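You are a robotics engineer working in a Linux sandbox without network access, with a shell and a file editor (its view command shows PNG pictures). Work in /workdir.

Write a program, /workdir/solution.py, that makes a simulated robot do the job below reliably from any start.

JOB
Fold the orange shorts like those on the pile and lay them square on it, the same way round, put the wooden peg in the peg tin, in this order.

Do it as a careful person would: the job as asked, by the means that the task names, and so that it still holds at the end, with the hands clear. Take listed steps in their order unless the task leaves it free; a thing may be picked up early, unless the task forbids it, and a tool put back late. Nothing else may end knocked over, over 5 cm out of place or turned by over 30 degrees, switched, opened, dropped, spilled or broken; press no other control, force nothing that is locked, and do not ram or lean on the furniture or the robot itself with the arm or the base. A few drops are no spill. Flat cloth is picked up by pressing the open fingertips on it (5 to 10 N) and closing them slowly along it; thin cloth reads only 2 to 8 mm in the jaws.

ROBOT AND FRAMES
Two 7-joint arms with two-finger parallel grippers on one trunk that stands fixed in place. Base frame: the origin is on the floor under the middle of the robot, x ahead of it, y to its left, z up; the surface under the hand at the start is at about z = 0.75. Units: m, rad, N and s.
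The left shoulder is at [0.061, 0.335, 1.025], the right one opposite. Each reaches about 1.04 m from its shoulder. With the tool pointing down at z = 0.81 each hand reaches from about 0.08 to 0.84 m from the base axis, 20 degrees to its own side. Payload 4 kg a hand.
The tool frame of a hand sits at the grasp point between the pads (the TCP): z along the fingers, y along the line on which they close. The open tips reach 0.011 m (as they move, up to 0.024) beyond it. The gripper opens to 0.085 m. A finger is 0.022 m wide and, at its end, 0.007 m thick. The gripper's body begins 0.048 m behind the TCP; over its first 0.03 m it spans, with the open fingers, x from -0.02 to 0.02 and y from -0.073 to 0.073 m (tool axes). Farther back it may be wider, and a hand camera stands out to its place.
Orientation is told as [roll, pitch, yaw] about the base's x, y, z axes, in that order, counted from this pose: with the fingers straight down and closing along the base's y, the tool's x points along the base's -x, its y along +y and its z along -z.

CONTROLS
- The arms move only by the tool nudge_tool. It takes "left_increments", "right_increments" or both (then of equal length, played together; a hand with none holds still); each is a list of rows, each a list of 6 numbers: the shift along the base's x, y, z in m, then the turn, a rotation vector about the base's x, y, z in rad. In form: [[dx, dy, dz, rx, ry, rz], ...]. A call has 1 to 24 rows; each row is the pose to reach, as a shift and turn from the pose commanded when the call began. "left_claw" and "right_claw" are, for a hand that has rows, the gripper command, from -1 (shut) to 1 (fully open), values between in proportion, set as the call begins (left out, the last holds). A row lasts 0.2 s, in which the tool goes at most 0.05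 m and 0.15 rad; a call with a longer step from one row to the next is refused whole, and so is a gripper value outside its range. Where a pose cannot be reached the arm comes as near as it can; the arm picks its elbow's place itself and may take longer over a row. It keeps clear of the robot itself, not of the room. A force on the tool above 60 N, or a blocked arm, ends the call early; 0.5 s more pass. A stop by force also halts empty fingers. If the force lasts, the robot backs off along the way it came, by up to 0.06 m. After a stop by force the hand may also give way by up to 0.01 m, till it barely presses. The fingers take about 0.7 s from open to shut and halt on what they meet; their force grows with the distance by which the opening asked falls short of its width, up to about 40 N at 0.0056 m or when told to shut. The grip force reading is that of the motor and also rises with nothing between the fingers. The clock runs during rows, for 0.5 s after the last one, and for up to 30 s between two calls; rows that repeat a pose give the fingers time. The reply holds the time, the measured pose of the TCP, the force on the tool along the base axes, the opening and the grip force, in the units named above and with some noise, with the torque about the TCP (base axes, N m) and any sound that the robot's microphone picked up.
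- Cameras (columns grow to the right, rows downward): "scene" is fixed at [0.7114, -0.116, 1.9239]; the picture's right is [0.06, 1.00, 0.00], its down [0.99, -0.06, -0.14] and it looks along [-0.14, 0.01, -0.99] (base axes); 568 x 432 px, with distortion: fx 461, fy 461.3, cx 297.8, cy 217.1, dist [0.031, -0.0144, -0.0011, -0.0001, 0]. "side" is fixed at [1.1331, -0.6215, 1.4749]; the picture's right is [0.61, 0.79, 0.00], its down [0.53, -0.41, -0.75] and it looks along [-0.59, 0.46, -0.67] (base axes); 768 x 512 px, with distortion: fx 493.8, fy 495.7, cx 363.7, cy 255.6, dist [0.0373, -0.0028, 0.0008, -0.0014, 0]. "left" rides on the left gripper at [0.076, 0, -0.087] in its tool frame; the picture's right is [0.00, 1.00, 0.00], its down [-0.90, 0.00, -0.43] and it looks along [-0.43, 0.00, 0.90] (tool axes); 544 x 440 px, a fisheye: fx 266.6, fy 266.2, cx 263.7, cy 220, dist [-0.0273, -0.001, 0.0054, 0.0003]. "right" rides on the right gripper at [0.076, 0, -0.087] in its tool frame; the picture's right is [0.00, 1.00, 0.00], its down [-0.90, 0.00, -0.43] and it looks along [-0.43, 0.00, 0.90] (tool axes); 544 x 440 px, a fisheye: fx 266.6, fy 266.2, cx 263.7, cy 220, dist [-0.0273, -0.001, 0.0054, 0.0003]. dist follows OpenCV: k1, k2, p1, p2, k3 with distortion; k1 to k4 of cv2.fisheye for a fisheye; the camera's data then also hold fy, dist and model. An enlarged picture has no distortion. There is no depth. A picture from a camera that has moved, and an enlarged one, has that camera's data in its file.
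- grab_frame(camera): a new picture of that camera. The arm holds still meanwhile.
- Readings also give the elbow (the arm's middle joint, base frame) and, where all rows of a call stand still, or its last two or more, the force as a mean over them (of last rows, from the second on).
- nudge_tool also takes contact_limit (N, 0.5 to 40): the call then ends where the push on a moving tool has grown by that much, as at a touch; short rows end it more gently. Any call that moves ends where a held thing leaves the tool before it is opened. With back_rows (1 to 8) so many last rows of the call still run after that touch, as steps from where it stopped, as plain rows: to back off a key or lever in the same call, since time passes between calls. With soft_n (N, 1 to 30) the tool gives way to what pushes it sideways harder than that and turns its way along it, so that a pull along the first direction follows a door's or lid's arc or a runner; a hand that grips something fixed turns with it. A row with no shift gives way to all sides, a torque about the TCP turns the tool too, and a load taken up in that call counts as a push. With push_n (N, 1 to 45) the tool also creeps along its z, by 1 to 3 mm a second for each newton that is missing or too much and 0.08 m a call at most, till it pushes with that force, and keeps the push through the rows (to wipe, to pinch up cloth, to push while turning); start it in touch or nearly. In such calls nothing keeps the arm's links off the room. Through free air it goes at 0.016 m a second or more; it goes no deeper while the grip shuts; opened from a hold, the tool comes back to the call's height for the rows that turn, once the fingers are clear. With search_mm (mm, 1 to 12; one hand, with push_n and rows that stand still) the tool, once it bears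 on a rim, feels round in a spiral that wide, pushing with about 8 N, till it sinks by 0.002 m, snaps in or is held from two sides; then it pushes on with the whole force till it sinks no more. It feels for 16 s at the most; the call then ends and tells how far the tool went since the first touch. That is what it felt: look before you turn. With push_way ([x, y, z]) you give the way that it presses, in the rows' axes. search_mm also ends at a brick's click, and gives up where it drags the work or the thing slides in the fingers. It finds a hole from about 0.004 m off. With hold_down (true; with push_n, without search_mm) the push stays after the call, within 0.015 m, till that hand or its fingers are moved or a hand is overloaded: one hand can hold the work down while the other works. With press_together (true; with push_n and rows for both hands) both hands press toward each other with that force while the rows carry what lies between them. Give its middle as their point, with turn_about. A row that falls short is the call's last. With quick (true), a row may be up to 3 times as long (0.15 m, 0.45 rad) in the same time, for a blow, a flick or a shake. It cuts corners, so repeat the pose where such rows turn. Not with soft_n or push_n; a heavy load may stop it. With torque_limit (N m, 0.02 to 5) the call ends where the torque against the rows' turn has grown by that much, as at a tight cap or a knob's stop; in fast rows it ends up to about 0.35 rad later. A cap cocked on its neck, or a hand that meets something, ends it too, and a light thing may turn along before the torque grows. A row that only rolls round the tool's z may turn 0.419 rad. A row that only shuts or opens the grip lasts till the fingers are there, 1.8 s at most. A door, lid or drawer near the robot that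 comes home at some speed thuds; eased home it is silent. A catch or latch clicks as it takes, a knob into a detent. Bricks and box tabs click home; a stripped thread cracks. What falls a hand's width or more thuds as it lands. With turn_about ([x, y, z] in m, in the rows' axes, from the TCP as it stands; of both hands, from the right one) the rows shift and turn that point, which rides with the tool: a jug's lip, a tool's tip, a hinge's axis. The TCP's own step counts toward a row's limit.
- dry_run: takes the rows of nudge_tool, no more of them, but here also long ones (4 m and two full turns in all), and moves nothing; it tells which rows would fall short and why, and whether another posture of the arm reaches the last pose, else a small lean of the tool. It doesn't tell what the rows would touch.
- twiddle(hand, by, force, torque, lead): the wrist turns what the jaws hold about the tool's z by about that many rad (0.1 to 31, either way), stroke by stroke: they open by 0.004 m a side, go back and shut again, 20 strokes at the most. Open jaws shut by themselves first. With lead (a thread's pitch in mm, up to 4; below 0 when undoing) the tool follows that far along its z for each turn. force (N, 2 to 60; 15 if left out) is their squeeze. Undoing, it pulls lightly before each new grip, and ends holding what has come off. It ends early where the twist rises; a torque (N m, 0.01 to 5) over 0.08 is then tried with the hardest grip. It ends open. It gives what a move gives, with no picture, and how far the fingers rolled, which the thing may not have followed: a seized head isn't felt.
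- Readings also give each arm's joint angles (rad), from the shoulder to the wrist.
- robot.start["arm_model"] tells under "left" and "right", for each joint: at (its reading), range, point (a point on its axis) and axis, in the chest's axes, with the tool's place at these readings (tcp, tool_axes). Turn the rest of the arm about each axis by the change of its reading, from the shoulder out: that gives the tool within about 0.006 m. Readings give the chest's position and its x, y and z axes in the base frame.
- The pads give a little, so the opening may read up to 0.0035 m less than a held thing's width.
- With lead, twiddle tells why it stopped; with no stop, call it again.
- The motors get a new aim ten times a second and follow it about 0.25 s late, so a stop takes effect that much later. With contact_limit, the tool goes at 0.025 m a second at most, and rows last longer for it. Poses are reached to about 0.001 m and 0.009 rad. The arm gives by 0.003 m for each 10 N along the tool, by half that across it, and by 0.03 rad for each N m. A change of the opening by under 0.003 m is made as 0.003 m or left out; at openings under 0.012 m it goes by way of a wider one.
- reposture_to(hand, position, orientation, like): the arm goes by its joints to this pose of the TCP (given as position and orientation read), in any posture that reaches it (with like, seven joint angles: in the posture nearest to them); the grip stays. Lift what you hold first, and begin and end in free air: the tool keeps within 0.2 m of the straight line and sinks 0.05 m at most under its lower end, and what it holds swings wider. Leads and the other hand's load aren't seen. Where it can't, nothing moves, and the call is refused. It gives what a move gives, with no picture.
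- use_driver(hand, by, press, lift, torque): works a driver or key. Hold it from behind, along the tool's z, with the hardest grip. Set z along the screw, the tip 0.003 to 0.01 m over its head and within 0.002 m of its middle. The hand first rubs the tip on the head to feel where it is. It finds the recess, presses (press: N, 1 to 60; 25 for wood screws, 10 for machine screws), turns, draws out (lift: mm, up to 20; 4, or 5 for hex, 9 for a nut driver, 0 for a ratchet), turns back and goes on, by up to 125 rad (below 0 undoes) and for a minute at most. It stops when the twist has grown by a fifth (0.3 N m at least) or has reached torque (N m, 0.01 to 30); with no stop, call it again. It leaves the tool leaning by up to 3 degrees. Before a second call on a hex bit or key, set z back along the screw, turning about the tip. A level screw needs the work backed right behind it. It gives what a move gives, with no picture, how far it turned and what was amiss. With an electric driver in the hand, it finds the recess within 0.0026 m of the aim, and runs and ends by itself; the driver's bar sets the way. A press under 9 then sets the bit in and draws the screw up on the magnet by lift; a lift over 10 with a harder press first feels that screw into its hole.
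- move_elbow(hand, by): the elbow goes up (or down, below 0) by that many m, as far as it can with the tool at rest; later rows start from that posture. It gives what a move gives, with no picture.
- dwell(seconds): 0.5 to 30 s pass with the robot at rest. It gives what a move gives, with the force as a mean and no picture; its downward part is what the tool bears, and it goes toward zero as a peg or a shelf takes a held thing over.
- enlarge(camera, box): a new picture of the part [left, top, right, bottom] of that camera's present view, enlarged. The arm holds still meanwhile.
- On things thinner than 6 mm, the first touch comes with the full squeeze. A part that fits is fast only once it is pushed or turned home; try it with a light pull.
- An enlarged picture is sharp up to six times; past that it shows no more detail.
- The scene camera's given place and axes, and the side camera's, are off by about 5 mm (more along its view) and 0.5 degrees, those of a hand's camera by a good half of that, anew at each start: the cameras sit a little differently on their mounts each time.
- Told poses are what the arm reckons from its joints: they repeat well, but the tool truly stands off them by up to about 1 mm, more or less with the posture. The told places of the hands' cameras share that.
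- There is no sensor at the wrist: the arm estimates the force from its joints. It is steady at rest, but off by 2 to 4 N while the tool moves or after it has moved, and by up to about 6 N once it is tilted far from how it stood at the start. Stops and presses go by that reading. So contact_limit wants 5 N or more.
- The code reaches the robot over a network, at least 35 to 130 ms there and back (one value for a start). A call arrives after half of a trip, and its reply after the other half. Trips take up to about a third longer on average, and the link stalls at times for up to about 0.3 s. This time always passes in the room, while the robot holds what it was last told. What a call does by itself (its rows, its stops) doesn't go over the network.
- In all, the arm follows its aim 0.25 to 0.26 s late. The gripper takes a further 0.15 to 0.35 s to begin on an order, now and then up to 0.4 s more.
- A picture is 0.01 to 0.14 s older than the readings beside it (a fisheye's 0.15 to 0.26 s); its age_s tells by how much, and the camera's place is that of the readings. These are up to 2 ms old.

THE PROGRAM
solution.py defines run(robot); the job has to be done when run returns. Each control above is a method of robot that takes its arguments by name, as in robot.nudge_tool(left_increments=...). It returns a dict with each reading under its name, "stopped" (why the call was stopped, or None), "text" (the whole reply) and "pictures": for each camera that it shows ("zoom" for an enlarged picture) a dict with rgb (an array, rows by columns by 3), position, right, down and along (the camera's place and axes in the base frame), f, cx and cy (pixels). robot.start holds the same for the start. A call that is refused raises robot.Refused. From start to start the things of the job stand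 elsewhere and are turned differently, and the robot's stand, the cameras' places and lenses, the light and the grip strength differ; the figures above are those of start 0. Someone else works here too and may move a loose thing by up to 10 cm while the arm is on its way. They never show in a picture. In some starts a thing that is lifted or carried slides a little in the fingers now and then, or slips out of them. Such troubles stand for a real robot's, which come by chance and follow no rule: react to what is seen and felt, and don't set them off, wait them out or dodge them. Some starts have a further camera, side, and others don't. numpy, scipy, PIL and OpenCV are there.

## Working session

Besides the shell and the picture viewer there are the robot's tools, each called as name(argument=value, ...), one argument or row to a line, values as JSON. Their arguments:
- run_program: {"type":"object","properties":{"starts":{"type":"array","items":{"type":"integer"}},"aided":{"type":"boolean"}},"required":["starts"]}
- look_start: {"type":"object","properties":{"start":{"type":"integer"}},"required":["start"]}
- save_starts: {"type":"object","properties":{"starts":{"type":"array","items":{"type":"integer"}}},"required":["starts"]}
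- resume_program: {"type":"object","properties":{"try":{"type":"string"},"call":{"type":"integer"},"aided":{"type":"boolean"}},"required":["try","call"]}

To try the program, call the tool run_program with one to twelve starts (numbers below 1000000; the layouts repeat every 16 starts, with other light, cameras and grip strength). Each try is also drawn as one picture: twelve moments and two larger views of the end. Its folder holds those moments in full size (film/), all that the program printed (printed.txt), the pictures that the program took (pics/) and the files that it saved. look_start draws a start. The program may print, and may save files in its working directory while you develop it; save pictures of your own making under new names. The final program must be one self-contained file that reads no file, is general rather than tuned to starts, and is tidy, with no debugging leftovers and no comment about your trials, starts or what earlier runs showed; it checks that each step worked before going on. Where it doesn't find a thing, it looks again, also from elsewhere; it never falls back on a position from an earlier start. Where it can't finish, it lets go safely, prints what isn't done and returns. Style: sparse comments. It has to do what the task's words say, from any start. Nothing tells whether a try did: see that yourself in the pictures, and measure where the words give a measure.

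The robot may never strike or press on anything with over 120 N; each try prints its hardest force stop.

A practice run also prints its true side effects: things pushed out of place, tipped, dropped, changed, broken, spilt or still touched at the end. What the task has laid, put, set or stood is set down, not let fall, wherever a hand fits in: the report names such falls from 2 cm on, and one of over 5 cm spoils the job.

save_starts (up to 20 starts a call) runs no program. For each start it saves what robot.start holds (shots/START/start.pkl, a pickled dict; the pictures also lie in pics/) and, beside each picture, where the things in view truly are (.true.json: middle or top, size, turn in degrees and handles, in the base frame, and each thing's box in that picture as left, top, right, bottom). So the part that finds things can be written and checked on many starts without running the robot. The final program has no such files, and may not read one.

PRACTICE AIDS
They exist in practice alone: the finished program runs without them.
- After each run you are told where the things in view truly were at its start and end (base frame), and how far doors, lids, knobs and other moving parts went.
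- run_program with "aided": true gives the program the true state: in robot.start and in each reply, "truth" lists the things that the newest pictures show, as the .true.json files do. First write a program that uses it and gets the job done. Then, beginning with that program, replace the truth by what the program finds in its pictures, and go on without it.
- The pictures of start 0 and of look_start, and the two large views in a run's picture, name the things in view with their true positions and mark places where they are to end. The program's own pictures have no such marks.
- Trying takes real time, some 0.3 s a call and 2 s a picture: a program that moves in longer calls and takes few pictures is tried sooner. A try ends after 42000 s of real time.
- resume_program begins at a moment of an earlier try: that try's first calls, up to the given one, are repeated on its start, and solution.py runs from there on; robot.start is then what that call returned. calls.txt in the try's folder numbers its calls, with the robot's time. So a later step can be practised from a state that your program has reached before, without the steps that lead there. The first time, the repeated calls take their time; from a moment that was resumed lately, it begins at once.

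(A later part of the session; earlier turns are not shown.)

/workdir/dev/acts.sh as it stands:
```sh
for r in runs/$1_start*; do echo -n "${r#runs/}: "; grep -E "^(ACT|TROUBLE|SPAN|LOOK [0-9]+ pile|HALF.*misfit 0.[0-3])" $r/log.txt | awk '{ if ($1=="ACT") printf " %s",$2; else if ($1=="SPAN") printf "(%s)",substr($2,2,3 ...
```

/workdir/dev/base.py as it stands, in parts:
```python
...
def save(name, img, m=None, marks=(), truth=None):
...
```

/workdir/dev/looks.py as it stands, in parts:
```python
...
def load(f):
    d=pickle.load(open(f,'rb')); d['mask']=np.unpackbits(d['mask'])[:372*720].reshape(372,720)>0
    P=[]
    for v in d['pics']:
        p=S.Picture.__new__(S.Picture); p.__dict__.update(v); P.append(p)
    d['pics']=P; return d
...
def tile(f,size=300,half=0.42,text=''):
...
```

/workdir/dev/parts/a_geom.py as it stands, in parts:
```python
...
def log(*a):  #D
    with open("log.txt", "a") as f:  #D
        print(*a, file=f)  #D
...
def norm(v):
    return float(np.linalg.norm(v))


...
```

run_program(
  starts=[5014,5034,50,56,55,5020,58,5000,5011,5024,5013,5028],
  aided=true,
)

```text
start 5014: the program ran to its end; ended at 641 s after 301 calls; force stops 0; side effects: none; picture: runs/032_start5014/film.png
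truly, at the start (base frame, m): orange walking shorts middle [0.537, -0.124, 0.782], its own corners (two of the hem, then the upper outer ends) [[0.592, -0.144, 0.751], [0.575, -0.015, 0.751], [0.457, -0.003, 0.752], [0.441, -0.154, 0.753]], the middle of its top edge [0.512, -0.047, 0.752], 18% lying open; wooden peg middle [0.587, 0.269, 0.755], turned -84.0 degrees; peg tin top [0.45, 0.227, 0.754], turned -80.0 degrees; peg tin middle [0.45, 0.227, 0.765], turned -80.0 degrees
truly, at the end (base frame, m): orange walking shorts middle [0.515, -0.484, 0.793], its own corners (two of the hem, then the upper outer ends) [[0.631, -0.631, 0.792], [0.628, -0.596, 0.805], [0.671, -0.469, 0.785], [0.656, -0.482, 0.793]], the middle of its top edge [0.612, -0.334, 0.823], 30% lying open; wooden peg middle [0.451, 0.23, 0.759], turned -80.0 degrees; peg tin top [0.45, 0.227, 0.754], turned -80.0 degrees; peg tin middle [0.45, 0.227, 0.765], turned -80.0 degrees; folded shorts middle [0.535, -0.498, 0.774], turned -71.0 degrees; folded shorts middle [0.517, -0.504, 0.758], turned -74.0 degrees

start 5034: the program ran to its end; ended at 749 s after 365 calls; force stops 0; side effects: none; picture: runs/032_start5034/film.png
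truly, at the start (base frame, m): orange walking shorts middle [0.487, -0.124, 0.782], its own corners (two of the hem, then the upper outer ends) [[0.542, -0.144, 0.751], [0.525, -0.015, 0.751], [0.407, -0.003, 0.752], [0.391, -0.154, 0.753]], the middle of its top edge [0.462, -0.047, 0.752], 18% lying open; wooden peg middle [0.481, 0.279, 0.755], turned 61.0 degrees; peg tin top [0.346, 0.193, 0.754], turned -119.0 degrees; peg tin middle [0.346, 0.193, 0.765], turned -119.0 degrees
truly, at the end (base frame, m): orange walking shorts middle [0.47, -0.466, 0.794], its own corners (two of the hem, then the upper outer ends) [[0.511, -0.622, 0.783], [0.464, -0.645, 0.783], [0.595, -0.553, 0.795], [0.602, -0.533, 0.783]], the middle of its top edge [0.637, -0.387, 0.812], 30% lying open; wooden peg middle [0.344, 0.191, 0.759], turned 59.0 degrees; peg tin top [0.346, 0.193, 0.754], turned -119.0 degrees; peg tin middle [0.346, 0.193, 0.765], turned -119.0 degrees; folded shorts middle [0.471, -0.492, 0.774], turned -106.0 degrees; folded shorts middle [0.458, -0.488, 0.758], turned -109.0 degrees
Not done: the shorts are not folded on the pile: they would not lie flat and square.

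start 50: the program ran to its end; ended at 736 s after 351 calls; force stops 0; side effects: none; picture: runs/032_start50/film.png
truly, at the start (base frame, m): orange walking shorts middle [0.754, -0.431, 0.778], its own corners (two of the hem, then the upper outer ends) [[0.79, -0.455, 0.751], [0.785, -0.362, 0.751], [0.8, -0.349, 0.794], [0.818, -0.476, 0.76]], the middle of its top edge [0.766, -0.349, 0.801], 22% lying open; wooden peg middle [0.521, 0.345, 0.755], turned -44.0 degrees; peg tin top [0.323, 0.295, 0.754], turned -57.0 degrees; folded shorts middle [0.422, -0.451, 0.774], turned -89.0 degrees; folded shorts middle [0.404, -0.466, 0.758], turned -91.0 degrees; peg tin middle [0.323, 0.295, 0.765], turned -57.0 degrees
truly, at the end (base frame, m): orange walking shorts middle [0.409, -0.428, 0.794], its own corners (two of the hem, then the upper outer ends) [[0.499, -0.565, 0.791], [0.459, -0.584, 0.784], [0.551, -0.468, 0.81], [0.556, -0.465, 0.78]], the middle of its top edge [0.541, -0.294, 0.787], 29% lying open; wooden peg middle [0.323, 0.295, 0.759], turned -56.0 degrees; peg tin top [0.323, 0.295, 0.754], turned -57.0 degrees; peg tin middle [0.323, 0.295, 0.765], turned -57.0 degrees; folded shorts middle [0.422, -0.451, 0.774], turned -89.0 degrees; folded shorts middle [0.404, -0.466, 0.758], turned -91.0 degrees
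Not done: the shorts are not folded on the pile: they would not lie flat and square.

start 56: the program ran to its end; ended at 831 s after 386 calls; force stops 0; side effects: none; picture: runs/032_start56/film.png
truly, at the start (base frame, m): orange walking shorts middle [0.473, -0.047, 0.782], its own corners (two of the hem, then the upper outer ends) [[0.418, -0.026, 0.751], [0.435, -0.155, 0.751], [0.553, -0.167, 0.752], [0.569, -0.016, 0.753]], the middle of its top edge [0.498, -0.124, 0.752], 18% lying open; wooden peg middle [0.449, 0.346, 0.755], turned -137.0 degrees; peg tin top [0.337, 0.234, 0.754], turned -95.0 degrees; peg tin middle [0.337, 0.234, 0.765], turned -95.0 degrees
truly, at the end (base frame, m): orange walking shorts middle [0.621, 0.088, 0.761], its own corners (two of the hem, then the upper outer ends) [[0.653, -0.185, 0.763], [0.611, -0.115, 0.751], [0.778, 0.242, 0.76], [0.76, 0.273, 0.769]], the middle of its top edge [0.624, 0.347, 0.773], 44% lying open; wooden peg middle [0.335, 0.233, 0.759], turned 87.0 degrees; peg tin top [0.337, 0.234, 0.754], turned -95.0 degrees; peg tin middle [0.337, 0.234, 0.765], turned -95.0 degrees; folded shorts middle [0.527, -0.39, 0.774], turned -87.0 degrees; folded shorts middle [0.51, -0.403, 0.758], turned -89.0 degrees
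Not done: the shorts are not folded on the pile: they would not lie flat and square.

start 55: the program ran to its end; ended at 806 s after 373 calls; force stops 0; side effects: none; picture: runs/032_start55/film.png
truly, at the start (base frame, m): orange walking shorts middle [0.523, 0.103, 0.782], its own corners (two of the hem, then the upper outer ends) [[0.468, 0.124, 0.751], [0.485, -0.005, 0.751], [0.603, -0.017, 0.752], [0.619, 0.134, 0.753]], the middle of its top edge [0.548, 0.026, 0.752], 18% lying open; wooden peg middle [0.578, 0.468, 0.755], turned 113.0 degrees; peg tin top [0.415, 0.381, 0.754], turned -104.0 degrees; peg tin middle [0.415, 0.381, 0.765], turned -104.0 degrees
truly, at the end (base frame, m): orange walking shorts middle [0.593, -0.294, 0.793], its own corners (two of the hem, then the upper outer ends) [[0.621, -0.457, 0.798], [0.573, -0.469, 0.798], [0.709, -0.39, 0.804], [0.696, -0.38, 0.797]], the middle of its top edge [0.773, -0.231, 0.792], 30% lying open; wooden peg middle [0.415, 0.38, 0.759], turned -106.0 degrees; peg tin top [0.415, 0.381, 0.754], turned -104.0 degrees; peg tin middle [0.415, 0.381, 0.765], turned -104.0 degrees

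start 5020: the program ran to its end; ended at 838 s after 393 calls; force stops 0; side effects: none; picture: runs/032_start5020/film.png
truly, at the start (base frame, m): orange walking shorts middle [0.797, -0.472, 0.778], its own corners (two of the hem, then the upper outer ends) [[0.832, -0.498, 0.751], [0.832, -0.405, 0.751], [0.847, -0.392, 0.794], [0.859, -0.52, 0.76]], the middle of its top edge [0.813, -0.39, 0.801], 22% lying open; wooden peg middle [0.495, 0.282, 0.755], turned -28.0 degrees; peg tin top [0.353, 0.233, 0.754], turned -104.0 degrees; folded shorts middle [0.483, -0.467, 0.774], turned -89.0 degrees; folded shorts middle [0.464, -0.481, 0.758], turned -92.0 degrees; peg tin middle [0.353, 0.233, 0.765], turned -104.0 degrees
truly, at the end (base frame, m): orange walking shorts middle [0.479, -0.455, 0.794], its own corners (two of the hem, then the upper outer ends) [[0.547, -0.616, 0.805], [0.543, -0.607, 0.788], [0.61, -0.514, 0.811], [0.628, -0.506, 0.788]], the middle of its top edge [0.634, -0.348, 0.799], 29% lying open; wooden peg middle [0.352, 0.233, 0.759], turned -103.0 degrees; peg tin top [0.353, 0.233, 0.754], turned -104.0 degrees; peg tin middle [0.353, 0.233, 0.765], turned -104.0 degrees; folded shorts middle [0.483, -0.467, 0.774], turned -89.0 degrees; folded shorts middle [0.464, -0.481, 0.758], turned -92.0 degrees
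Not done: the shorts are not folded on the pile: they would not lie flat and square.

start 58: the program ran to its end; ended at 835 s after 388 calls; force stops 0; side effects: none; picture: runs/032_start58/film.png
truly, at the start (base frame, m): orange walking shorts middle [0.487, -0.124, 0.782], its own corners (two of the hem, then the upper outer ends) [[0.542, -0.144, 0.751], [0.525, -0.015, 0.751], [0.407, -0.003, 0.752], [0.391, -0.154, 0.753]], the middle of its top edge [0.462, -0.047, 0.752], 18% lying open; wooden peg middle [0.481, 0.279, 0.755], turned 61.0 degrees; peg tin top [0.346, 0.193, 0.754], turned -119.0 degrees; peg tin middle [0.346, 0.193, 0.765], turned -119.0 degrees; folded shorts middle [0.471, -0.492, 0.774], turned -106.0 degrees; folded shorts middle [0.458, -0.488, 0.758], turned -109.0 degrees
truly, at the end (base frame, m): orange walking shorts middle [0.469, -0.47, 0.795], its own corners (two of the hem, then the upper outer ends) [[0.498, -0.637, 0.797], [0.473, -0.636, 0.783], [0.591, -0.548, 0.815], [0.609, -0.53, 0.798]], the middle of its top edge [0.629, -0.375, 0.788], 28% lying open; wooden peg middle [0.343, 0.189, 0.759], turned 61.0 degrees; peg tin top [0.346, 0.193, 0.754], turned -119.0 degrees; peg tin middle [0.346, 0.193, 0.765], turned -119.0 degrees; folded shorts middle [0.471, -0.492, 0.774], turned -106.0 degrees; folded shorts middle [0.458, -0.488, 0.758], turned -109.0 degrees
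Not done: the shorts are not folded on the pile: they would not lie flat and square.

start 5000: the program ran to its end; ended at 693 s after 330 calls; force stops 0; side effects: none; picture: runs/032_start5000/film.png
truly, at the start (base frame, m): orange walking shorts middle [0.473, -0.047, 0.782], its own corners (two of the hem, then the upper outer ends) [[0.418, -0.026, 0.751], [0.435, -0.155, 0.751], [0.553, -0.167, 0.752], [0.569, -0.016, 0.753]], the middle of its top edge [0.498, -0.124, 0.752], 18% lying open; wooden peg middle [0.449, 0.346, 0.755], turned -137.0 degrees; peg tin top [0.337, 0.234, 0.754], turned -95.0 degrees; peg tin middle [0.337, 0.234, 0.765], turned -95.0 degrees
truly, at the end (base frame, m): orange walking shorts middle [0.512, -0.375, 0.793], its own corners (two of the hem, then the upper outer ends) [[0.585, -0.543, 0.787], [0.597, -0.522, 0.801], [0.661, -0.412, 0.79], [0.648, -0.418, 0.805]], the middle of its top edge [0.642, -0.252, 0.821], 30% lying open; wooden peg middle [0.336, 0.232, 0.759], turned 85.0 degrees; peg tin top [0.337, 0.234, 0.754], turned -95.0 degrees; peg tin middle [0.337, 0.234, 0.765], turned -95.0 degrees; folded shorts middle [0.527, -0.39, 0.774], turned -87.0 degrees; folded shorts middle [0.51, -0.403, 0.758], turned -89.0 degrees

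start 5011: the program ran to its end; ended at 669 s after 329 calls; force stops 0; side effects: none; picture: runs/032_start5011/film.png
truly, at the start (base frame, m): orange walking shorts middle [0.755, -0.339, 0.778], its own corners (two of the hem, then the upper outer ends) [[0.794, -0.356, 0.751], [0.775, -0.265, 0.751], [0.787, -0.25, 0.794], [0.825, -0.373, 0.76]], the middle of its top edge [0.753, -0.255, 0.801], 22% lying open; wooden peg middle [0.512, 0.465, 0.755], turned -6.0 degrees; peg tin top [0.322, 0.395, 0.754], turned -94.0 degrees; folded shorts middle [0.423, -0.332, 0.774], turned -90.0 degrees; folded shorts middle [0.404, -0.345, 0.758], turned -93.0 degrees; peg tin middle [0.322, 0.395, 0.765], turned -94.0 degrees
truly, at the end (base frame, m): orange walking shorts middle [0.409, -0.324, 0.793], its own corners (two of the hem, then the upper outer ends) [[0.461, -0.465, 0.813], [0.461, -0.492, 0.785], [0.542, -0.386, 0.81], [0.551, -0.381, 0.791]], the middle of its top edge [0.568, -0.227, 0.797], 30% lying open; wooden peg middle [0.323, 0.391, 0.759], turned 85.0 degrees; peg tin top [0.322, 0.395, 0.754], turned -94.0 degrees; peg tin middle [0.322, 0.395, 0.765], turned -94.0 degrees; folded shorts middle [0.423, -0.332, 0.774], turned -90.0 degrees; folded shorts middle [0.404, -0.345, 0.758], turned -93.0 degrees
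Not done: the shorts are not folded on the pile: they would not lie flat and square.

start 5024: the program ran to its end; ended at 706 s after 333 calls; force stops 0; side effects: none; picture: runs/032_start5024/film.png
truly, at the start (base frame, m): orange walking shorts middle [0.82, -0.479, 0.778], its own corners (two of the hem, then the upper outer ends) [[0.859, -0.497, 0.751], [0.842, -0.406, 0.751], [0.854, -0.391, 0.794], [0.89, -0.514, 0.76]], the middle of its top edge [0.82, -0.395, 0.801], 22% lying open; wooden peg middle [0.573, 0.29, 0.755], turned 28.0 degrees; peg tin top [0.43, 0.338, 0.754], turned 90.0 degrees; folded shorts middle [0.483, -0.472, 0.774], turned -93.0 degrees; folded shorts middle [0.463, -0.481, 0.758], turned -95.0 degrees; peg tin middle [0.43, 0.338, 0.765], turned 90.0 degrees
truly, at the end (base frame, m): orange walking shorts middle [0.474, -0.458, 0.794], its own corners (two of the hem, then the upper outer ends) [[0.519, -0.62, 0.783], [0.548, -0.621, 0.808], [0.629, -0.514, 0.798], [0.605, -0.515, 0.797]], the middle of its top edge [0.625, -0.34, 0.792], 30% lying open; wooden peg middle [0.43, 0.338, 0.759], turned 89.0 degrees; peg tin top [0.43, 0.338, 0.754], turned 90.0 degrees; peg tin middle [0.43, 0.338, 0.765], turned 90.0 degrees; folded shorts middle [0.483, -0.472, 0.774], turned -93.0 degrees; folded shorts middle [0.463, -0.481, 0.758], turned -95.0 degrees
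Not done: the shorts are not folded on the pile: they would not lie flat and square.

start 5013: the program ran to its end; ended at 629 s after 303 calls; force stops 0; side effects: none; picture: runs/032_start5013/film.png
truly, at the start (base frame, m): orange walking shorts middle [0.757, -0.33, 0.778], its own corners (two of the hem, then the upper outer ends) [[0.79, -0.357, 0.751], [0.794, -0.264, 0.751], [0.81, -0.252, 0.794], [0.816, -0.381, 0.76]], the middle of its top edge [0.776, -0.249, 0.801], 22% lying open; wooden peg middle [0.541, 0.503, 0.755], turned -130.0 degrees; peg tin top [0.299, 0.424, 0.754], turned -113.0 degrees; folded shorts middle [0.428, -0.333, 0.774], turned -91.0 degrees; peg tin middle [0.299, 0.424, 0.765], turned -113.0 degrees; folded shorts middle [0.409, -0.345, 0.758], turned -94.0 degrees
truly, at the end (base frame, m): orange walking shorts middle [0.412, -0.32, 0.794], its own corners (two of the hem, then the upper outer ends) [[0.446, -0.488, 0.782], [0.462, -0.478, 0.799], [0.551, -0.358, 0.784], [0.553, -0.367, 0.82]], the middle of its top edge [0.564, -0.213, 0.799], 30% lying open; wooden peg middle [0.298, 0.423, 0.759], turned -115.0 degrees; peg tin top [0.299, 0.424, 0.754], turned -113.0 degrees; peg tin middle [0.299, 0.424, 0.765], turned -113.0 degrees; folded shorts middle [0.428, -0.333, 0.774], turned -91.0 degrees; folded shorts middle [0.409, -0.345, 0.758], turned -94.0 degrees
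Not done: the shorts are not folded on the pile: they would not lie flat and square.

start 5028: the program ran to its end; ended at 730 s after 339 calls; force stops 0; side effects: none; picture: runs/032_start5028/film.png
truly, at the start (base frame, m): orange walking shorts middle [0.537, 0.026, 0.782], its own corners (two of the hem, then the upper outer ends) [[0.592, 0.006, 0.751], [0.575, 0.135, 0.751], [0.457, 0.147, 0.752], [0.441, -0.004, 0.753]], the middle of its top edge [0.512, 0.103, 0.752], 18% lying open; wooden peg middle [0.572, 0.423, 0.755], turned -163.0 degrees; peg tin top [0.39, 0.439, 0.754], turned -64.0 degrees; peg tin middle [0.39, 0.439, 0.765], turned -64.0 degrees; folded shorts middle [0.535, -0.295, 0.774], turned -91.0 degrees; folded shorts middle [0.515, -0.308, 0.758], turned -93.0 degrees
truly, at the end (base frame, m): orange walking shorts middle [0.518, -0.282, 0.792], its own corners (two of the hem, then the upper outer ends) [[0.575, -0.446, 0.808], [0.563, -0.439, 0.796], [0.652, -0.335, 0.809], [0.663, -0.325, 0.795]], the middle of its top edge [0.667, -0.16, 0.787], 29% lying open; wooden peg middle [0.391, 0.442, 0.759], turned 117.0 degrees; peg tin top [0.39, 0.439, 0.754], turned -64.0 degrees; peg tin middle [0.39, 0.439, 0.765], turned -64.0 degrees; folded shorts middle [0.534, -0.294, 0.774], turned -89.0 degrees
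```

```bash
cd /workdir; cat > dev/t34.py <<'EOF'
import sys,re,glob,ast
import numpy as np
np.set_printoptions(linewidth=200,suppress=True,precision=3)
R=[]
for f in sorted(sum((glob.glob(f'/workdir/runs/{r}_start*/log.txt') for r in sys.argv[1].split(',')),[])):
    t=open(f).read()
    for m in re.finditer(r'VARIANT (.*?) width (\S+) middle (\S+)\n(.*?)LOOK (\d+) area \S+ ([^\n]*)\n(.*?)(?=LOOK|\Z)',t,re.S):
        v=list(map(float,m.group(1).split())); body=m.group(4); after=m.group(7)
        g=lambda k:(list(map(float,re.search(k+r' (\S+) (\S+)',body).groups())) if re.search(k+r' (\S+) (\S+)',body) else [np.nan]*2)
        h=re.search(r'HALF .*misfit (\S+) short (\S+) out (\S+)',after); b=re.search(r'BULGE (\S+) \[([^\]]*)\]',after)
        tr=eval(m.group(6)); c=np.array(tr[0])[:,:2]
        lean=re.findall(r'\[([^\]]*)\]',re.search(r'  at [^\n]*',body).group(0))
        ll=np.hypot(*np.array(lean[1].split(),float)[4:])
        pk=re.match(r'LOOK \d+ pile .*?short (\S+) out (\S+) excess (\S+)',t[m.end():])
        R.append([int(f.split('start')[1].split('/')[0]),int(m.group(5)),*v,float(m.group(2)),ll,*g('HELD'),*g('RIDGE'),*g('LAID'),*(map(float,h.groups()) if h else [np.nan]*3),float(b.group(1)) if b else np.nan,np.linalg.norm(c[0]-c[1]),np.linalg.norm(c[2]-c[3]),tr[3],float(pk.group(3)) if pk else np.nan])
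R=np.array(R); np.save('/tmp/R.npy',R); nv=len(v)
for r in R[np.lexsort(R[:,2:2+nv].T[::-1])]: print(('%4d.%02d '+'%.3f '*nv+'w %.3f L %.1f | %4.1f %4.1f | %4.1f %4.1f | %4.1f %4.1f | mis %.2f sh %.3f out %.3f bul %6.3f H %.3f W %.3f z %.3f %.3f')%tuple(r))
for k in range(2,2+nv):
    for x in np.unique(R[:,k]):
        s=R[R[:,k]==x][:,-8:-1]; print(k,x,len(s),'nan',np.isnan(s[:,0]).sum(),np.nanmedian(s,0),'good',((s[:,0]<0.2)&(s[:,1]<0.015)&(s[:,2]<0.025)).sum())
EOF
python3 dev/t34.py 032; bash dev/acts.sh 032 | cut -c1-420
```

```text
5013.14 0.330 0.065 0.060 w 0.012 L 0.1 |  4.8  5.2 |  4.8  4.8 |  4.8  4.8 | mis 0.13 sh 0.012 out 0.010 bul -0.005 H 0.064 W 0.008 z 0.783 nan
5028.16 0.330 0.065 0.060 w 0.000 L 0.5 |  7.5  4.0 |  7.3  3.5 |  5.3  3.5 | mis 0.08 sh 0.012 out 0.008 bul -0.004 H 0.076 W 0.015 z 0.784 nan
  55.18 0.330 0.065 0.060 w 0.010 L 0.4 |  6.5  6.0 |  5.3  4.0 |  5.3  4.0 | mis 0.09 sh 0.012 out 0.017 bul -0.006 H 0.029 W 0.027 z 0.786 nan
  58.12 0.330 0.065 0.060 w 0.012 L 0.9 |  6.7  3.5 |  4.5  3.5 |  3.8  3.5 | mis 0.14 sh 0.010 out 0.011 bul -0.007 H 0.120 W 0.009 z 0.788 nan
  50.22 0.330 0.065 0.085 w 0.000 L 0.5 |  6.9  5.9 |  6.3  4.3 |  5.3  4.3 | mis 0.24 sh 0.014 out 0.032 bul -0.024 H 0.043 W 0.045 z 0.793 0.001
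5000.08 0.330 0.065 0.085 w 0.000 L 0.3 |  8.0  4.4 |  7.6  4.0 |  5.7  4.0 | mis 0.08 sh 0.007 out 0.010 bul -0.008 H 0.020 W 0.015 z 0.781 nan
5014.07 0.330 0.065 0.085 w 0.000 L 0.9 |  5.3  5.9 |  4.5  5.3 |  3.9  5.3 | mis 0.12 sh 0.008 out 0.018 bul  0.005 H 0.011 W 0.019 z 0.794 nan
5024.21 0.330 0.065 0.085 w 0.000 L 0.2 |  7.6 11.3 |  6.9  4.4 |  6.4  4.4 | mis 0.10 sh 0.011 out 0.013 bul -0.011 H 0.056 W 0.016 z 0.787 0.000
  56.08 0.330 0.065 0.085 w 0.000 L 0.4 | 10.1  6.8 |  8.6  4.7 |  4.7  4.7 | mis 0.17 sh 0.010 out 0.023 bul -0.012 H 0.022 W 0.036 z 0.786 nan
5000.21 0.330 0.075 0.060 w 0.000 L 0.3 |  6.3  6.1 |  4.8  3.6 |  4.8  3.6 | mis 0.10 sh 0.004 out 0.009 bul -0.005 H 0.035 W 0.017 z 0.782 -0.007
5014.19 0.330 0.075 0.060 w 0.000 L 0.9 |  4.5  4.8 |  4.5  3.9 |  3.9  3.9 | mis 0.19 sh 0.019 out 0.023 bul  0.005 H 0.063 W 0.067 z 0.785 -0.007
  55.08 0.330 0.075 0.060 w 0.012 L 0.4 |  8.4  4.0 |  8.4  4.0 |  3.2  4.0 | mis 0.28 sh 0.026 out 0.030 bul -0.002 H 0.052 W 0.035 z 0.789 nan
  50.07 0.330 0.075 0.085 w 0.006 L 0.4 |  5.9  4.0 |  5.9  4.0 |  5.6  4.0 | mis 0.12 sh 0.020 out 0.019 bul  0.007 H 0.065 W 0.010 z 0.783 nan
5011.16 0.330 0.075 0.085 w 0.000 L 0.0 |  6.9  3.9 |  6.9  3.9 |  6.9  3.9 | mis 0.10 sh 0.009 out 0.009 bul -0.005 H 0.037 W 0.014 z 0.785 nan
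5020.14 0.330 0.075 0.085 w 0.000 L 0.9 |  6.0  3.6 |  4.8  3.6 |  4.4  3.6 | mis 0.17 sh 0.007 out 0.022 bul -0.006 H 0.064 W 0.009 z 0.787 nan
5024.09 0.330 0.075 0.085 w 0.000 L 0.2 |  8.0  6.4 |  8.0  4.8 |  5.5  4.8 | mis 0.14 sh 0.019 out 0.009 bul  0.005 H 0.039 W 0.023 z 0.789 nan
5034.17 0.330 0.075 0.085 w 0.006 L 0.7 |  5.7  6.5 |  5.1  5.9 |  4.3  5.7 | mis 0.21 sh 0.014 out 0.024 bul -0.020 H 0.019 W 0.009 z 0.791 nan
  58.25 0.330 0.075 0.085 w 0.000 L 0.7 |  6.7  6.4 |  6.4  6.1 |  6.4  6.1 | mis 0.24 sh 0.024 out 0.014 bul -0.030 H 0.014 W 0.012 z 0.790 0.010
  50.16 0.360 0.065 0.060 w 0.002 L 0.5 |  5.0  4.0 |  5.0  4.0 |  5.0  4.0 | mis 0.24 sh 0.010 out 0.024 bul -0.016 H 0.024 W 0.020 z 0.784 nan
5011.21 0.360 0.065 0.060 w 0.008 L 0.1 |  6.9 11.1 |  6.3 10.8 |  6.3  4.5 | mis 0.09 sh 0.007 out 0.010 bul -0.007 H 0.042 W 0.013 z 0.785 0.002
5020.24 0.360 0.065 0.060 w 0.010 L 0.6 |  6.4  4.8 |  6.0  4.4 |  6.0  4.4 | mis 0.15 sh 0.011 out 0.006 bul -0.015 H 0.005 W 0.010 z 0.787 0.008
5024.14 0.360 0.065 0.060 w 0.004 L 0.1 |  4.8  6.0 |  4.8  3.7 |  4.4  3.7 | mis 0.10 sh 0.005 out 0.011 bul -0.007 H 0.023 W 0.007 z 0.796 nan
5034.23 0.360 0.065 0.060 w 0.004 L 0.9 |  7.3 10.0 |  5.9  9.2 |  4.9  4.1 | mis 0.19 sh 0.011 out 0.025 bul -0.013 H 0.033 W 0.016 z 0.788 0.001
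5013.07 0.360 0.065 0.085 w 0.006 L 0.3 |  7.6  4.8 |  7.2  4.4 |  4.8  4.4 | mis 0.14 sh 0.012 out 0.025 bul -0.016 H 0.025 W 0.003 z 0.784 nan
5028.11 0.360 0.065 0.085 w 0.000 L 0.4 |  3.5  7.5 |  3.5  4.5 |  3.5  4.5 | mis 0.27 sh 0.021 out 0.029 bul -0.013 H 0.035 W 0.013 z 0.792 nan
  55.13 0.360 0.065 0.085 w 0.012 L 0.4 |  6.7 11.2 |  5.3  4.0 |  5.3  4.0 | mis 0.13 sh 0.010 out 0.020 bul -0.008 H 0.012 W 0.027 z 0.786 nan
  58.07 0.360 0.065 0.085 w 0.000 L 0.9 |  8.3  3.8 |  8.0  3.8 |  4.5  3.5 | mis 0.07 sh 0.007 out 0.012 bul -0.008 H 0.047 W 0.011 z 0.790 nan
5011.09 0.360 0.075 0.060 w 0.012 L 0.1 |  8.4  7.2 |  8.1  4.5 |  8.1  4.5 | mis 0.19 sh 0.009 out 0.020 bul -0.013 H 0.021 W 0.014 z 0.796 nan
5013.19 0.360 0.075 0.060 w 0.004 L 0.3 |  8.0  3.6 |  6.4  3.6 |  4.0  3.6 | mis 0.11 sh 0.009 out 0.012 bul -0.008 H 0.020 W 0.022 z 0.787 0.001
5028.21 0.360 0.075 0.060 w 0.004 L 0.5 |  8.0  4.0 |  4.7  4.0 |  4.7  4.0 | mis 0.08 sh 0.006 out 0.013 bul -0.007 H 0.018 W 0.007 z 0.782 -0.005
5034.07 0.360 0.075 0.060 w 0.000 L 0.9 |  7.3  4.1 |  5.1  3.5 |  5.1  3.5 | mis 0.21 sh 0.006 out 0.037 bul -0.012 H 0.045 W 0.022 z 0.779 nan
  55.24 0.360 0.075 0.060 w 0.012 L 0.5 |  6.5  4.0 |  5.6  4.0 |  5.6  4.0 | mis 0.12 sh 0.008 out 0.019 bul -0.009 H 0.043 W 0.016 z 0.792 -0.003
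  58.18 0.360 0.075 0.060 w 0.002 L 0.8 |  7.0  3.8 |  6.7  3.5 |  6.4  3.5 | mis 0.14 sh 0.012 out 0.023 bul -0.019 H 0.035 W 0.030 z 0.790 nan
5000.15 0.360 0.075 0.085 w 0.000 L 0.4 |  6.3  4.0 |  5.3  4.0 |  5.3  4.0 | mis 0.14 sh 0.011 out 0.015 bul -0.010 H 0.016 W 0.008 z 0.794 nan
5014.13 0.360 0.075 0.085 w 0.000 L 0.9 |  5.6  6.4 |  5.6  5.6 |  4.8  5.6 | mis 0.24 sh 0.027 out 0.026 bul -0.013 H 0.055 W 0.020 z 0.793 nan
  56.21 0.360 0.075 0.085 w 0.006 L 0.1 |  8.3 12.2 |  7.9 10.8 |  5.8  2.9 | mis 0.35 sh 0.032 out 0.037 bul -0.027 H 0.224 W 0.039 z 0.790 nan
2 0.33 18 nan 0 [ 0.135  0.012  0.015 -0.005  0.041  0.016  0.786] good 11
2 0.36 18 nan 0 [ 0.14   0.01   0.02  -0.013  0.029  0.015  0.789] good 11
3 0.065 18 nan 0 [ 0.13   0.01   0.015 -0.008  0.031  0.015  0.786] good 13
3 0.075 18 nan 0 [ 0.155  0.011  0.019 -0.009  0.038  0.016  0.789] good 9
4 0.06 18 nan 0 [ 0.135  0.01   0.015 -0.007  0.035  0.016  0.786] good 13
4 0.085 18 nan 0 [ 0.14   0.011  0.019 -0.01   0.036  0.015  0.79 ] good 9
032_start50:  strip strip ends(.63) waist(.35) wipe halve [0.12 0.020 0.019] strip ends(.59) ends(.46) ends(.59) strip ends(.67) waist(.35) wipe halve [0.24 0.010 0.024] strip ends(.62) ends(.69) waist(.35) wipe halve [0.24 0.014 0.032] pile <0.001>
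032_start5000:  strip strip ends(.57) ends(.59) waist(.32) wipe halve [0.08 0.007 0.010] strip [0.30 0.084 0.015] strip strip ends(.56) waist(.35) wipe halve [0.14 0.011 0.015] strip ends(.61) ends(.65) waist(.35) wipe halve [0.10 0.004 0.009] pile <-0.007>
032_start5011:  strip strip strip ends T ends(.56) waist(.35) wipe halve [0.19 0.009 0.020] strip strip strip ends(.67) waist(.35) wipe halve [0.10 0.009 0.009] strip ends(.69) waist(.35) wipe halve [0.09 0.007 0.010] pile <0.002>
032_start5013:  strip strip ends(.55) waist(.35) wipe halve [0.14 0.012 0.025] strip strip strip ends(.61) waist(.35) wipe halve [0.13 0.012 0.010] strip ends(.65) waist(.35) wipe halve [0.11 0.009 0.012] pile <0.001>
032_start5014:  strip strip ends(.64) waist(.35) wipe halve [0.12 0.008 0.018] strip ends(.62) ends(.65) waist(.35) wipe halve [0.24 0.027 0.026] strip ends(.62) ends(.65) waist(.35) wipe halve [0.19 0.019 0.023] pile <-0.007>
032_start5020:  strip T strip strip ends(.57) ends(.53) ends(.60) strip strip strip ends(.57) waist(.35) wipe halve [0.17 0.007 0.022] strip ends(.58) ends(.48) ends(.57) strip strip ends(.62) waist(.35) wipe halve [0.15 0.011 0.006] pile <0.008> T
032_start5024:  strip strip ends(.55) strip ends(.62) waist(.35) wipe halve [0.14 0.019 0.009] strip ends(.65) waist(.35) wipe halve [0.10 0.005 0.011] strip strip ends(.61) ends(.67) waist(.35) wipe halve [0.10 0.011 0.013] pile <0.000>
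032_start5028:  strip strip ends(.56) ends(.44) ends(.57) strip ends(.65) waist(.35) wipe halve [0.27 0.021 0.029] strip ends(.64) waist(.35) wipe halve [0.08 0.012 0.008] strip ends(.67) waist(.35) wipe halve [0.08 0.006 0.013] pile <-0.005> T
032_start5034:  strip strip ends(.58) waist(.35) wipe halve [0.21 0.006 0.037] strip ends(.59) ends(.51) ends(.58) strip ends(.55) ends(.61) waist(.35) wipe halve [0.21 0.014 0.024] strip ends(.63) ends(.67) waist(.35) wipe halve [0.19 0.011 0.025] pile <0.001>
032_start55:  strip strip ends(.59) ends(.57) waist(.34) wipe halve [0.28 0.026 0.030] strip ends(.57) waist(.35) wipe halve [0.13 0.010 0.020] strip ends(.63) waist(.35) wipe halve [0.09 0.012 0.017] strip ends T ends(.64) waist(.34) wipe halve [0.12 0.008 0.019] pile <-0.003>
032_start56:  strip strip T strip ends(.62) waist(.35) wipe halve [0.17 0.010 0.023] strip ends(.60) ends(.48) waist(.35) ends(.59) ends(.42) ends(.58) strip ends(.53) ends(.63) waist(.35) wipe halve [0.35 0.032 0.037] strip ends(.62) waist(.35) wipe halve
032_start58:  strip strip ends(.63) waist(.35) wipe halve [0.07 0.007 0.012] strip ends(.59) waist(.35) wipe halve [0.14 0.010 0.011] strip ends(.63) ends(.64) waist(.35) wipe halve [0.14 0.012 0.023] strip strip strip ends(.64) waist(.33) wipe halve [0.24 0.024 0.014] pile <0.010>
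```

```bash
cd /workdir; grep -h -E "^LOOK [0-9]+ pile" runs/025_start*/log.txt | cut -c1-100; echo; grep -E "^LOOK [0-9]+ pile" runs/032_start*/log.txt | cut -c6-125; cat dev/meas.py; python3 dev/piles.py 300 6 032.50 032.5000 032.5011 032.5013 032.5014 032.5020 032.5024 032.5028 032.5034 032.55 032.58
```

```text
LOOK 20 pile beyond [ -1. -14.  -2.   5.] short 0.007 out 0.010 excess -0.006 False {'name': 'orange
LOOK 14 pile beyond [ 2.  3.  9. 14.] short 0.019 out 0.016 excess 0.003 False {'name': 'orange walk
LOOK 22 pile beyond [-1.  2. 11.  4.] short 0.014 out 0.016 excess 0.000 False {'name': 'orange walk
LOOK 9 pile beyond [ 1. -0.  5. -2.] short 0.011 out 0.014 excess -0.006 False {'name': 'orange walk
LOOK 8 pile beyond [  5. -13.   5.  -4.] short 0.010 out 0.011 excess -0.000 False {'name': 'orange 
LOOK 8 pile beyond [ 2. -6. 11.  9.] short 0.029 out 0.015 excess 0.009 False {'name': 'orange walki
LOOK 26 pile beyond [ 5. -2. -3. -8.] short 0.016 out 0.014 excess -0.004 False {'name': 'orange wal
LOOK 10 pile beyond [ -5. -11.   7.  -5.] short 0.025 out 0.011 excess 0.005 False {'name': 'orange 
LOOK 22 pile beyond [  0.   1.  -4. -17.] short 0.028 out 0.014 excess 0.008 True {'name': 'orange w
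LOOK 29 pile beyond [ -1. -18.   8.   1.] short 0.019 out 0.012 excess -0.001 False {'name': 'orange
LOOK 8 pile beyond [-1. -7.  3.  4.] short 0.012 out 0.013 excess -0.007 False {'name': 'orange walk
LOOK 8 pile beyond [  5.   3.  14. -16.] short 0.032 out 0.023 excess 0.012 False {'name': 'orange w
LOOK 20 pile beyond [ 1. -6.  6.  3.] short 0.016 out 0.009 excess -0.004 False {'name': 'orange wal
LOOK 23 pile beyond [  4.  -0.   2. -11.] short 0.013 out 0.011 excess -0.005 False {'name': 'orange
LOOK 10 pile beyond [ -7. -24.  66.  48.] short 0.022 out 0.066 excess 0.055 False {'name': 'orange 
LOOK 17 pile beyond [  3. -20.  41.  32.] short 0.018 out 0.045 excess 0.030 False {'name': 'orange 
LOOK 34 pile beyond [  8. -16.   5.  -5.] short 0.012 out 0.011 excess 0.005 False {'name': 'orange 
LOOK 9 pile beyond [ -1. -10.   8.  -3.] short 0.027 out 0.014 excess 0.007 False {'name': 'orange w
LOOK 17 pile beyond [-3. -7. 10. -2.] short 0.029 out 0.014 excess 0.009 False {'name': 'orange walk
LOOK 25 pile beyond [ -2. -10.   6. -10.] short 0.024 out 0.016 excess 0.004 False {'name': 'orange 
LOOK 9 pile beyond [-1. -2.  6.  1.] short 0.015 out 0.012 excess -0.005 False {'name': 'orange walk

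032_start50/log.txt:LOOK 23 pile beyond [  6. -17.   8.   7.] short 0.021 out 0.014 excess 0.001 False {'name': 'orange 
032_start5000/log.txt:LOOK 22 pile beyond [ -0.   2.  -3. -10.] short 0.013 out 0.011 excess -0.007 False {'name': 'oran
032_start5011/log.txt:LOOK 22 pile beyond [ 5.  2.  8. -4.] short 0.022 out 0.011 excess 0.002 False {'name': 'orange wa
032_start5013/log.txt:LOOK 20 pile beyond [12.  2.  4. -1.] short 0.015 out 0.016 excess 0.001 False {'name': 'orange wa
032_start5014/log.txt:LOOK 20 pile beyond [ 3. -0.  4. -7.] short 0.013 out 0.009 excess -0.007 False {'name': 'orange w
032_start5020/log.txt:LOOK 25 pile beyond [ -7.   0.  19. -17.] short 0.026 out 0.024 excess 0.008 False {'name': 'orang
032_start5024/log.txt:LOOK 22 pile beyond [-0. -1. 11. -9.] short 0.014 out 0.015 excess 0.000 False {'name': 'orange wa
032_start5028/log.txt:LOOK 22 pile beyond [ 6.  4.  2. -6.] short 0.013 out 0.011 excess -0.005 False {'name': 'orange w
032_start5034/log.txt:LOOK 24 pile beyond [-4.  0.  5.  5.] short 0.021 out 0.012 excess 0.001 False {'name': 'orange wa
032_start55/log.txt:LOOK 25 pile beyond [ 8.  4. -3.  5.] short 0.011 out 0.017 excess -0.003 False {'name': 'orange wal
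032_start58/log.txt:LOOK 26 pile beyond [ -4. -10.  10.  11.] short 0.030 out 0.014 excess 0.010 False {'name': 'orange 
import sys,glob,re; sys.path.insert(0,'/workdir/dev')
import numpy as np,cv2,looks,sol as S
np.set_printoptions(linewidth=200,suppress=True,precision=3)
rows=[]
print('          fold_c fold_o waist_c waist_o umax | crease_f crease_n  hem_v  hem_u | W     L    | neck u v | outer corner v')
for a in sys.argv[1:]:
    w=a.split('.')
    for f in sorted(glob.glob(f'/workdir/runs/{w[0]}_start{w[1]}/look*.pkl')):
        d=looks.load(f)
        if 'site' in d: continue
        uv=S.patch(np.array([0.135,-0.15]),0.22,0.001); xy=S.place(d['pile'],uv)
        z=0.797 if len(d['pics'])==1 else 0.787
        m=np.all([S.is_orange(r)|~v for r,v in (p.flat(xy,z) for p in d['pics'])],0); m=S.blobs(S.grow(S.shrink(m,2),2))[0]; P=uv[m]; u,v=P.T
        def ex(c,sel,f): return f(c[sel]) if sel.any() else np.nan
        r=[ex(u,(v<-0.02)&(v>-0.06),np.min),ex(u,(v<-0.21)&(v>-0.25),np.min),ex(u,(v<-0.01)&(v>-0.04),np.max),ex(u,(v<-0.13)&(v>-0.16),np.max),u.max(),
           ex(v,(u>0.01)&(u<0.05),np.max),ex(v,u>0.21,np.max),v.min(),ex(u,(v<-0.23)&(v>-0.26),np.max),v.max()-v.min(),u.max()-u.min()]
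        t=d['truth']
        if t:
            c=S.local(d['pile'],np.array(t['own_corners']+[t['neck']])[:,:2]); r+=[*c[4],c[:2,1].min(),t['top_z']]
        else: r+=[np.nan]*4
        rows.append(r); print('%s.%s'%(w[1],f[-6:-4]),(1000*np.array(r)).round(0))
rows=np.array(rows); print('mean ',(1000*np.nanmean(rows,0)).round(0)); print('sd   ',(1000*np.nanstd(rows,0)).round(0))
```

View /tmp/p.png

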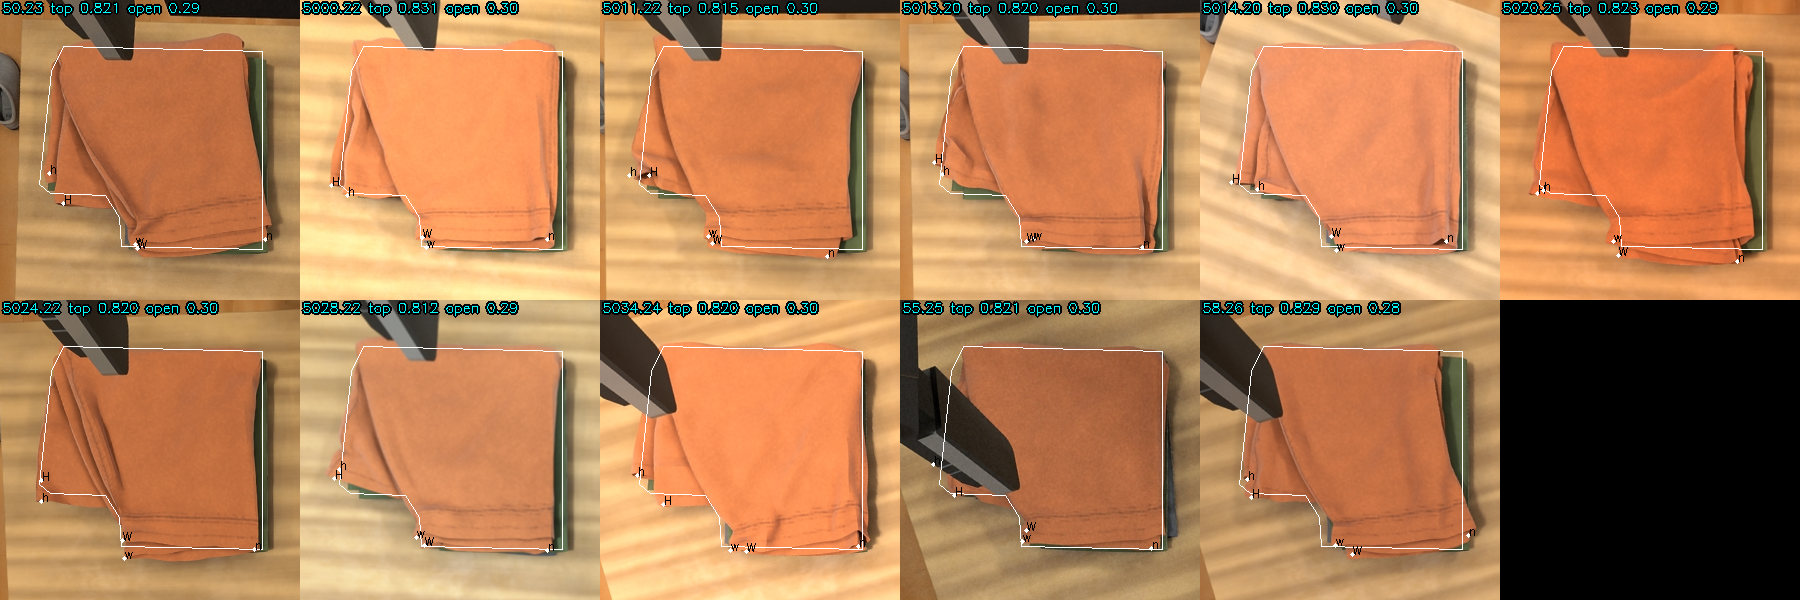

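```bash
cd /workdir; python3 dev/meas.py 032.50 032.5000 032.5011 032.5013 032.5014 032.5020 032.5024 032.5028 032.5034 032.55 032.58; python3 dev/meas.py 025.49 025.50 025.5000 025.5011 025.5014 025.5020 025.5024 025.5034 025.52 025.56 025.58 | tail -2; cat dev/pairs.py | head -40
```

```text
          fold_c fold_o waist_c waist_o umax | crease_f crease_n  hem_v  hem_u | W     L    | neck u v | outer corner v
50.23 [ -11.   -6.  263.  277.  277.  -19.   12. -290.  211.  302.  289.  254.    5. -284.  821.]
5000.22 [  -1.   -6.  268.  266.  268.   -5.  -10. -309.  198.  304.  274.  255.  -20. -308.  831.]
5011.22 [  -2.  -12.  279.  273.  279.    1.  -15. -309.  197.  310.  291.  276.  -46. -311.  815.]
5013.20 [  -4.  -19.  273.  266.  273.    3.  -11. -310.  183.  313.  292.  265.  -27. -304.  820.]
5014.20 [  -6.   -4.  273.  270.  274.   -3.   -6. -307.  199.  305.  283.  257.  -21. -308.  830.]
5020.25 [   4.    1.  286.  286.  289.  -14.  -12. -308.  209.  296.  288.  283.  -34. -301.  823.]
5024.22 [   1.   -7.  271.  281.  281.   -3.   -5. -305.  207.  302.  288.  268.  -11. -295.  820.]
5028.22 [  -1.  -12.  273.  269.  273.    0.  -13. -310.  195.  310.  285.  269.  -20. -304.  812.]
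5034.24 [   0.   -1.  273.  274.  275.    1.    9. -308.  208.  317.  277.  263.   -5. -301.  820.]
55.25 [  -2.  -13.  267.  261.  267.    9.    1. -310.  202.  319.  280.  267.  -15. -305.  821.]
58.26 [   6.    0.  268.  280.  280.  -28.   17. -298.  202.  315.  281.  249.    8. -287.  829.]
mean  [  -1.   -7.  272.  273.  276.   -5.   -3. -306.  201.  308.  284.  264.  -17. -301.  822.]
sd    [ 4.  6.  6.  7.  6. 10. 11.  6.  8.  7.  6. 10. 15.  8.  6.]
mean  [  -1.   -4.  271.  274.  276.  -10.    3. -302.  202.  305.  282.  265.   -6. -295.  822.]
sd    [ 5.  4.  5.  7.  5. 11.  8.  6.  6.  9.  5.  5. 11.  7.  5.]
import sys,glob,re; sys.path.insert(0,'/workdir/dev')
import numpy as np,cv2,looks,sol as S
def halves(run):
    out=[]
    for r in sorted(glob.glob(f'/workdir/runs/{run}_start*')):
        L=open(r+'/log.txt').read().split('\n'); k=0
        for i,l in enumerate(L):
            if l.startswith('LOOK'): k=int(l.split()[1])
            if l.startswith('ACT halve'):
                rest=L[i+1:]; 
                at=rest[0]; 
                nxt=next((j for j,x in enumerate(rest) if x.startswith('LOOK')),None)
                if nxt is None: continue
                seg=rest[:nxt+2]
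                held=[x for x in seg if x.startswith(('HELD','RIDGE'))]
                half=[x for x in seg if x.startswith('HALF')]
                m=re.search(r'misfit (\S+) short (\S+) out (\S+)',half[0]).groups() if half else ('1','1','1')
                nw=0
                for x in L[:i][::-1]:
                    if x.startswith('ACT waist'): nw+=1
                    elif x.startswith('ACT') and 'wipe' not in x: break
                out.append(dict(run=r,k=k,at=at,held=held,m=tuple(map(float,m)),nw=nw,T=any(x.startswith('TROUBLE') for x in seg)))
    return out
if __name__=='__main__':
    for run in sys.argv[1].split(','):
        H=halves(run)
        for h in H: print(h['run'].split('/')[-1],h['k'],'nw',h['nw'],h['m'],h['held'],'T' if h['T'] else '',h['at'][:150])
    if len(sys.argv)>2:
        size,cols,lo,hi=map(int,sys.argv[2:6]); ims=[]
        for h in H[lo:hi]:
            n=h['run'].split('start')[1]
            ims.append(np.vstack([looks.tile(f"{h['run']}/look{h['k']+j:02d}.pkl",size,0.33,text=f"{n}.{h['k']+j} "+(str(h['m']) if j else 'nw %d'%h['nw'])) for j in (0,1)]))
        ims+=[ims[0]*0]*(-len(ims)%cols); cv2.imwrite('/tmp/s.png',np.vstack([np.hstack(ims[i:i+cols]) for i in range(0,len(ims),cols)]))
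```

```bash
cd /workdir; cat > dev/t35.py <<'EOF'
import sys; sys.path.insert(0,'/workdir/dev')
import numpy as np,cv2,looks
run=sys.argv[1]; R=np.load('/tmp/R.npy'); R=R[eval(sys.argv[2])]; R=R[np.argsort(R[:,2],kind='stable')]
ims=[looks.tile(f'/workdir/runs/{run}_start{int(r[0])}/look{int(r[1])+0:02d}.pkl',300,0.3,text='%d.%d u%.2f H%.3f z%.3f'%(r[0],r[1],r[2],r[-4],r[-2])) for r in R]
ims+=[ims[0]*0]*(-len(ims)%6); cv2.imwrite('/tmp/s.png',np.vstack([np.hstack(ims[i:i+6]) for i in range(0,len(ims),6)]))
EOF
python3 dev/t35.py 032 'R[:,4]<0.07'
```

```text
(no output)
```

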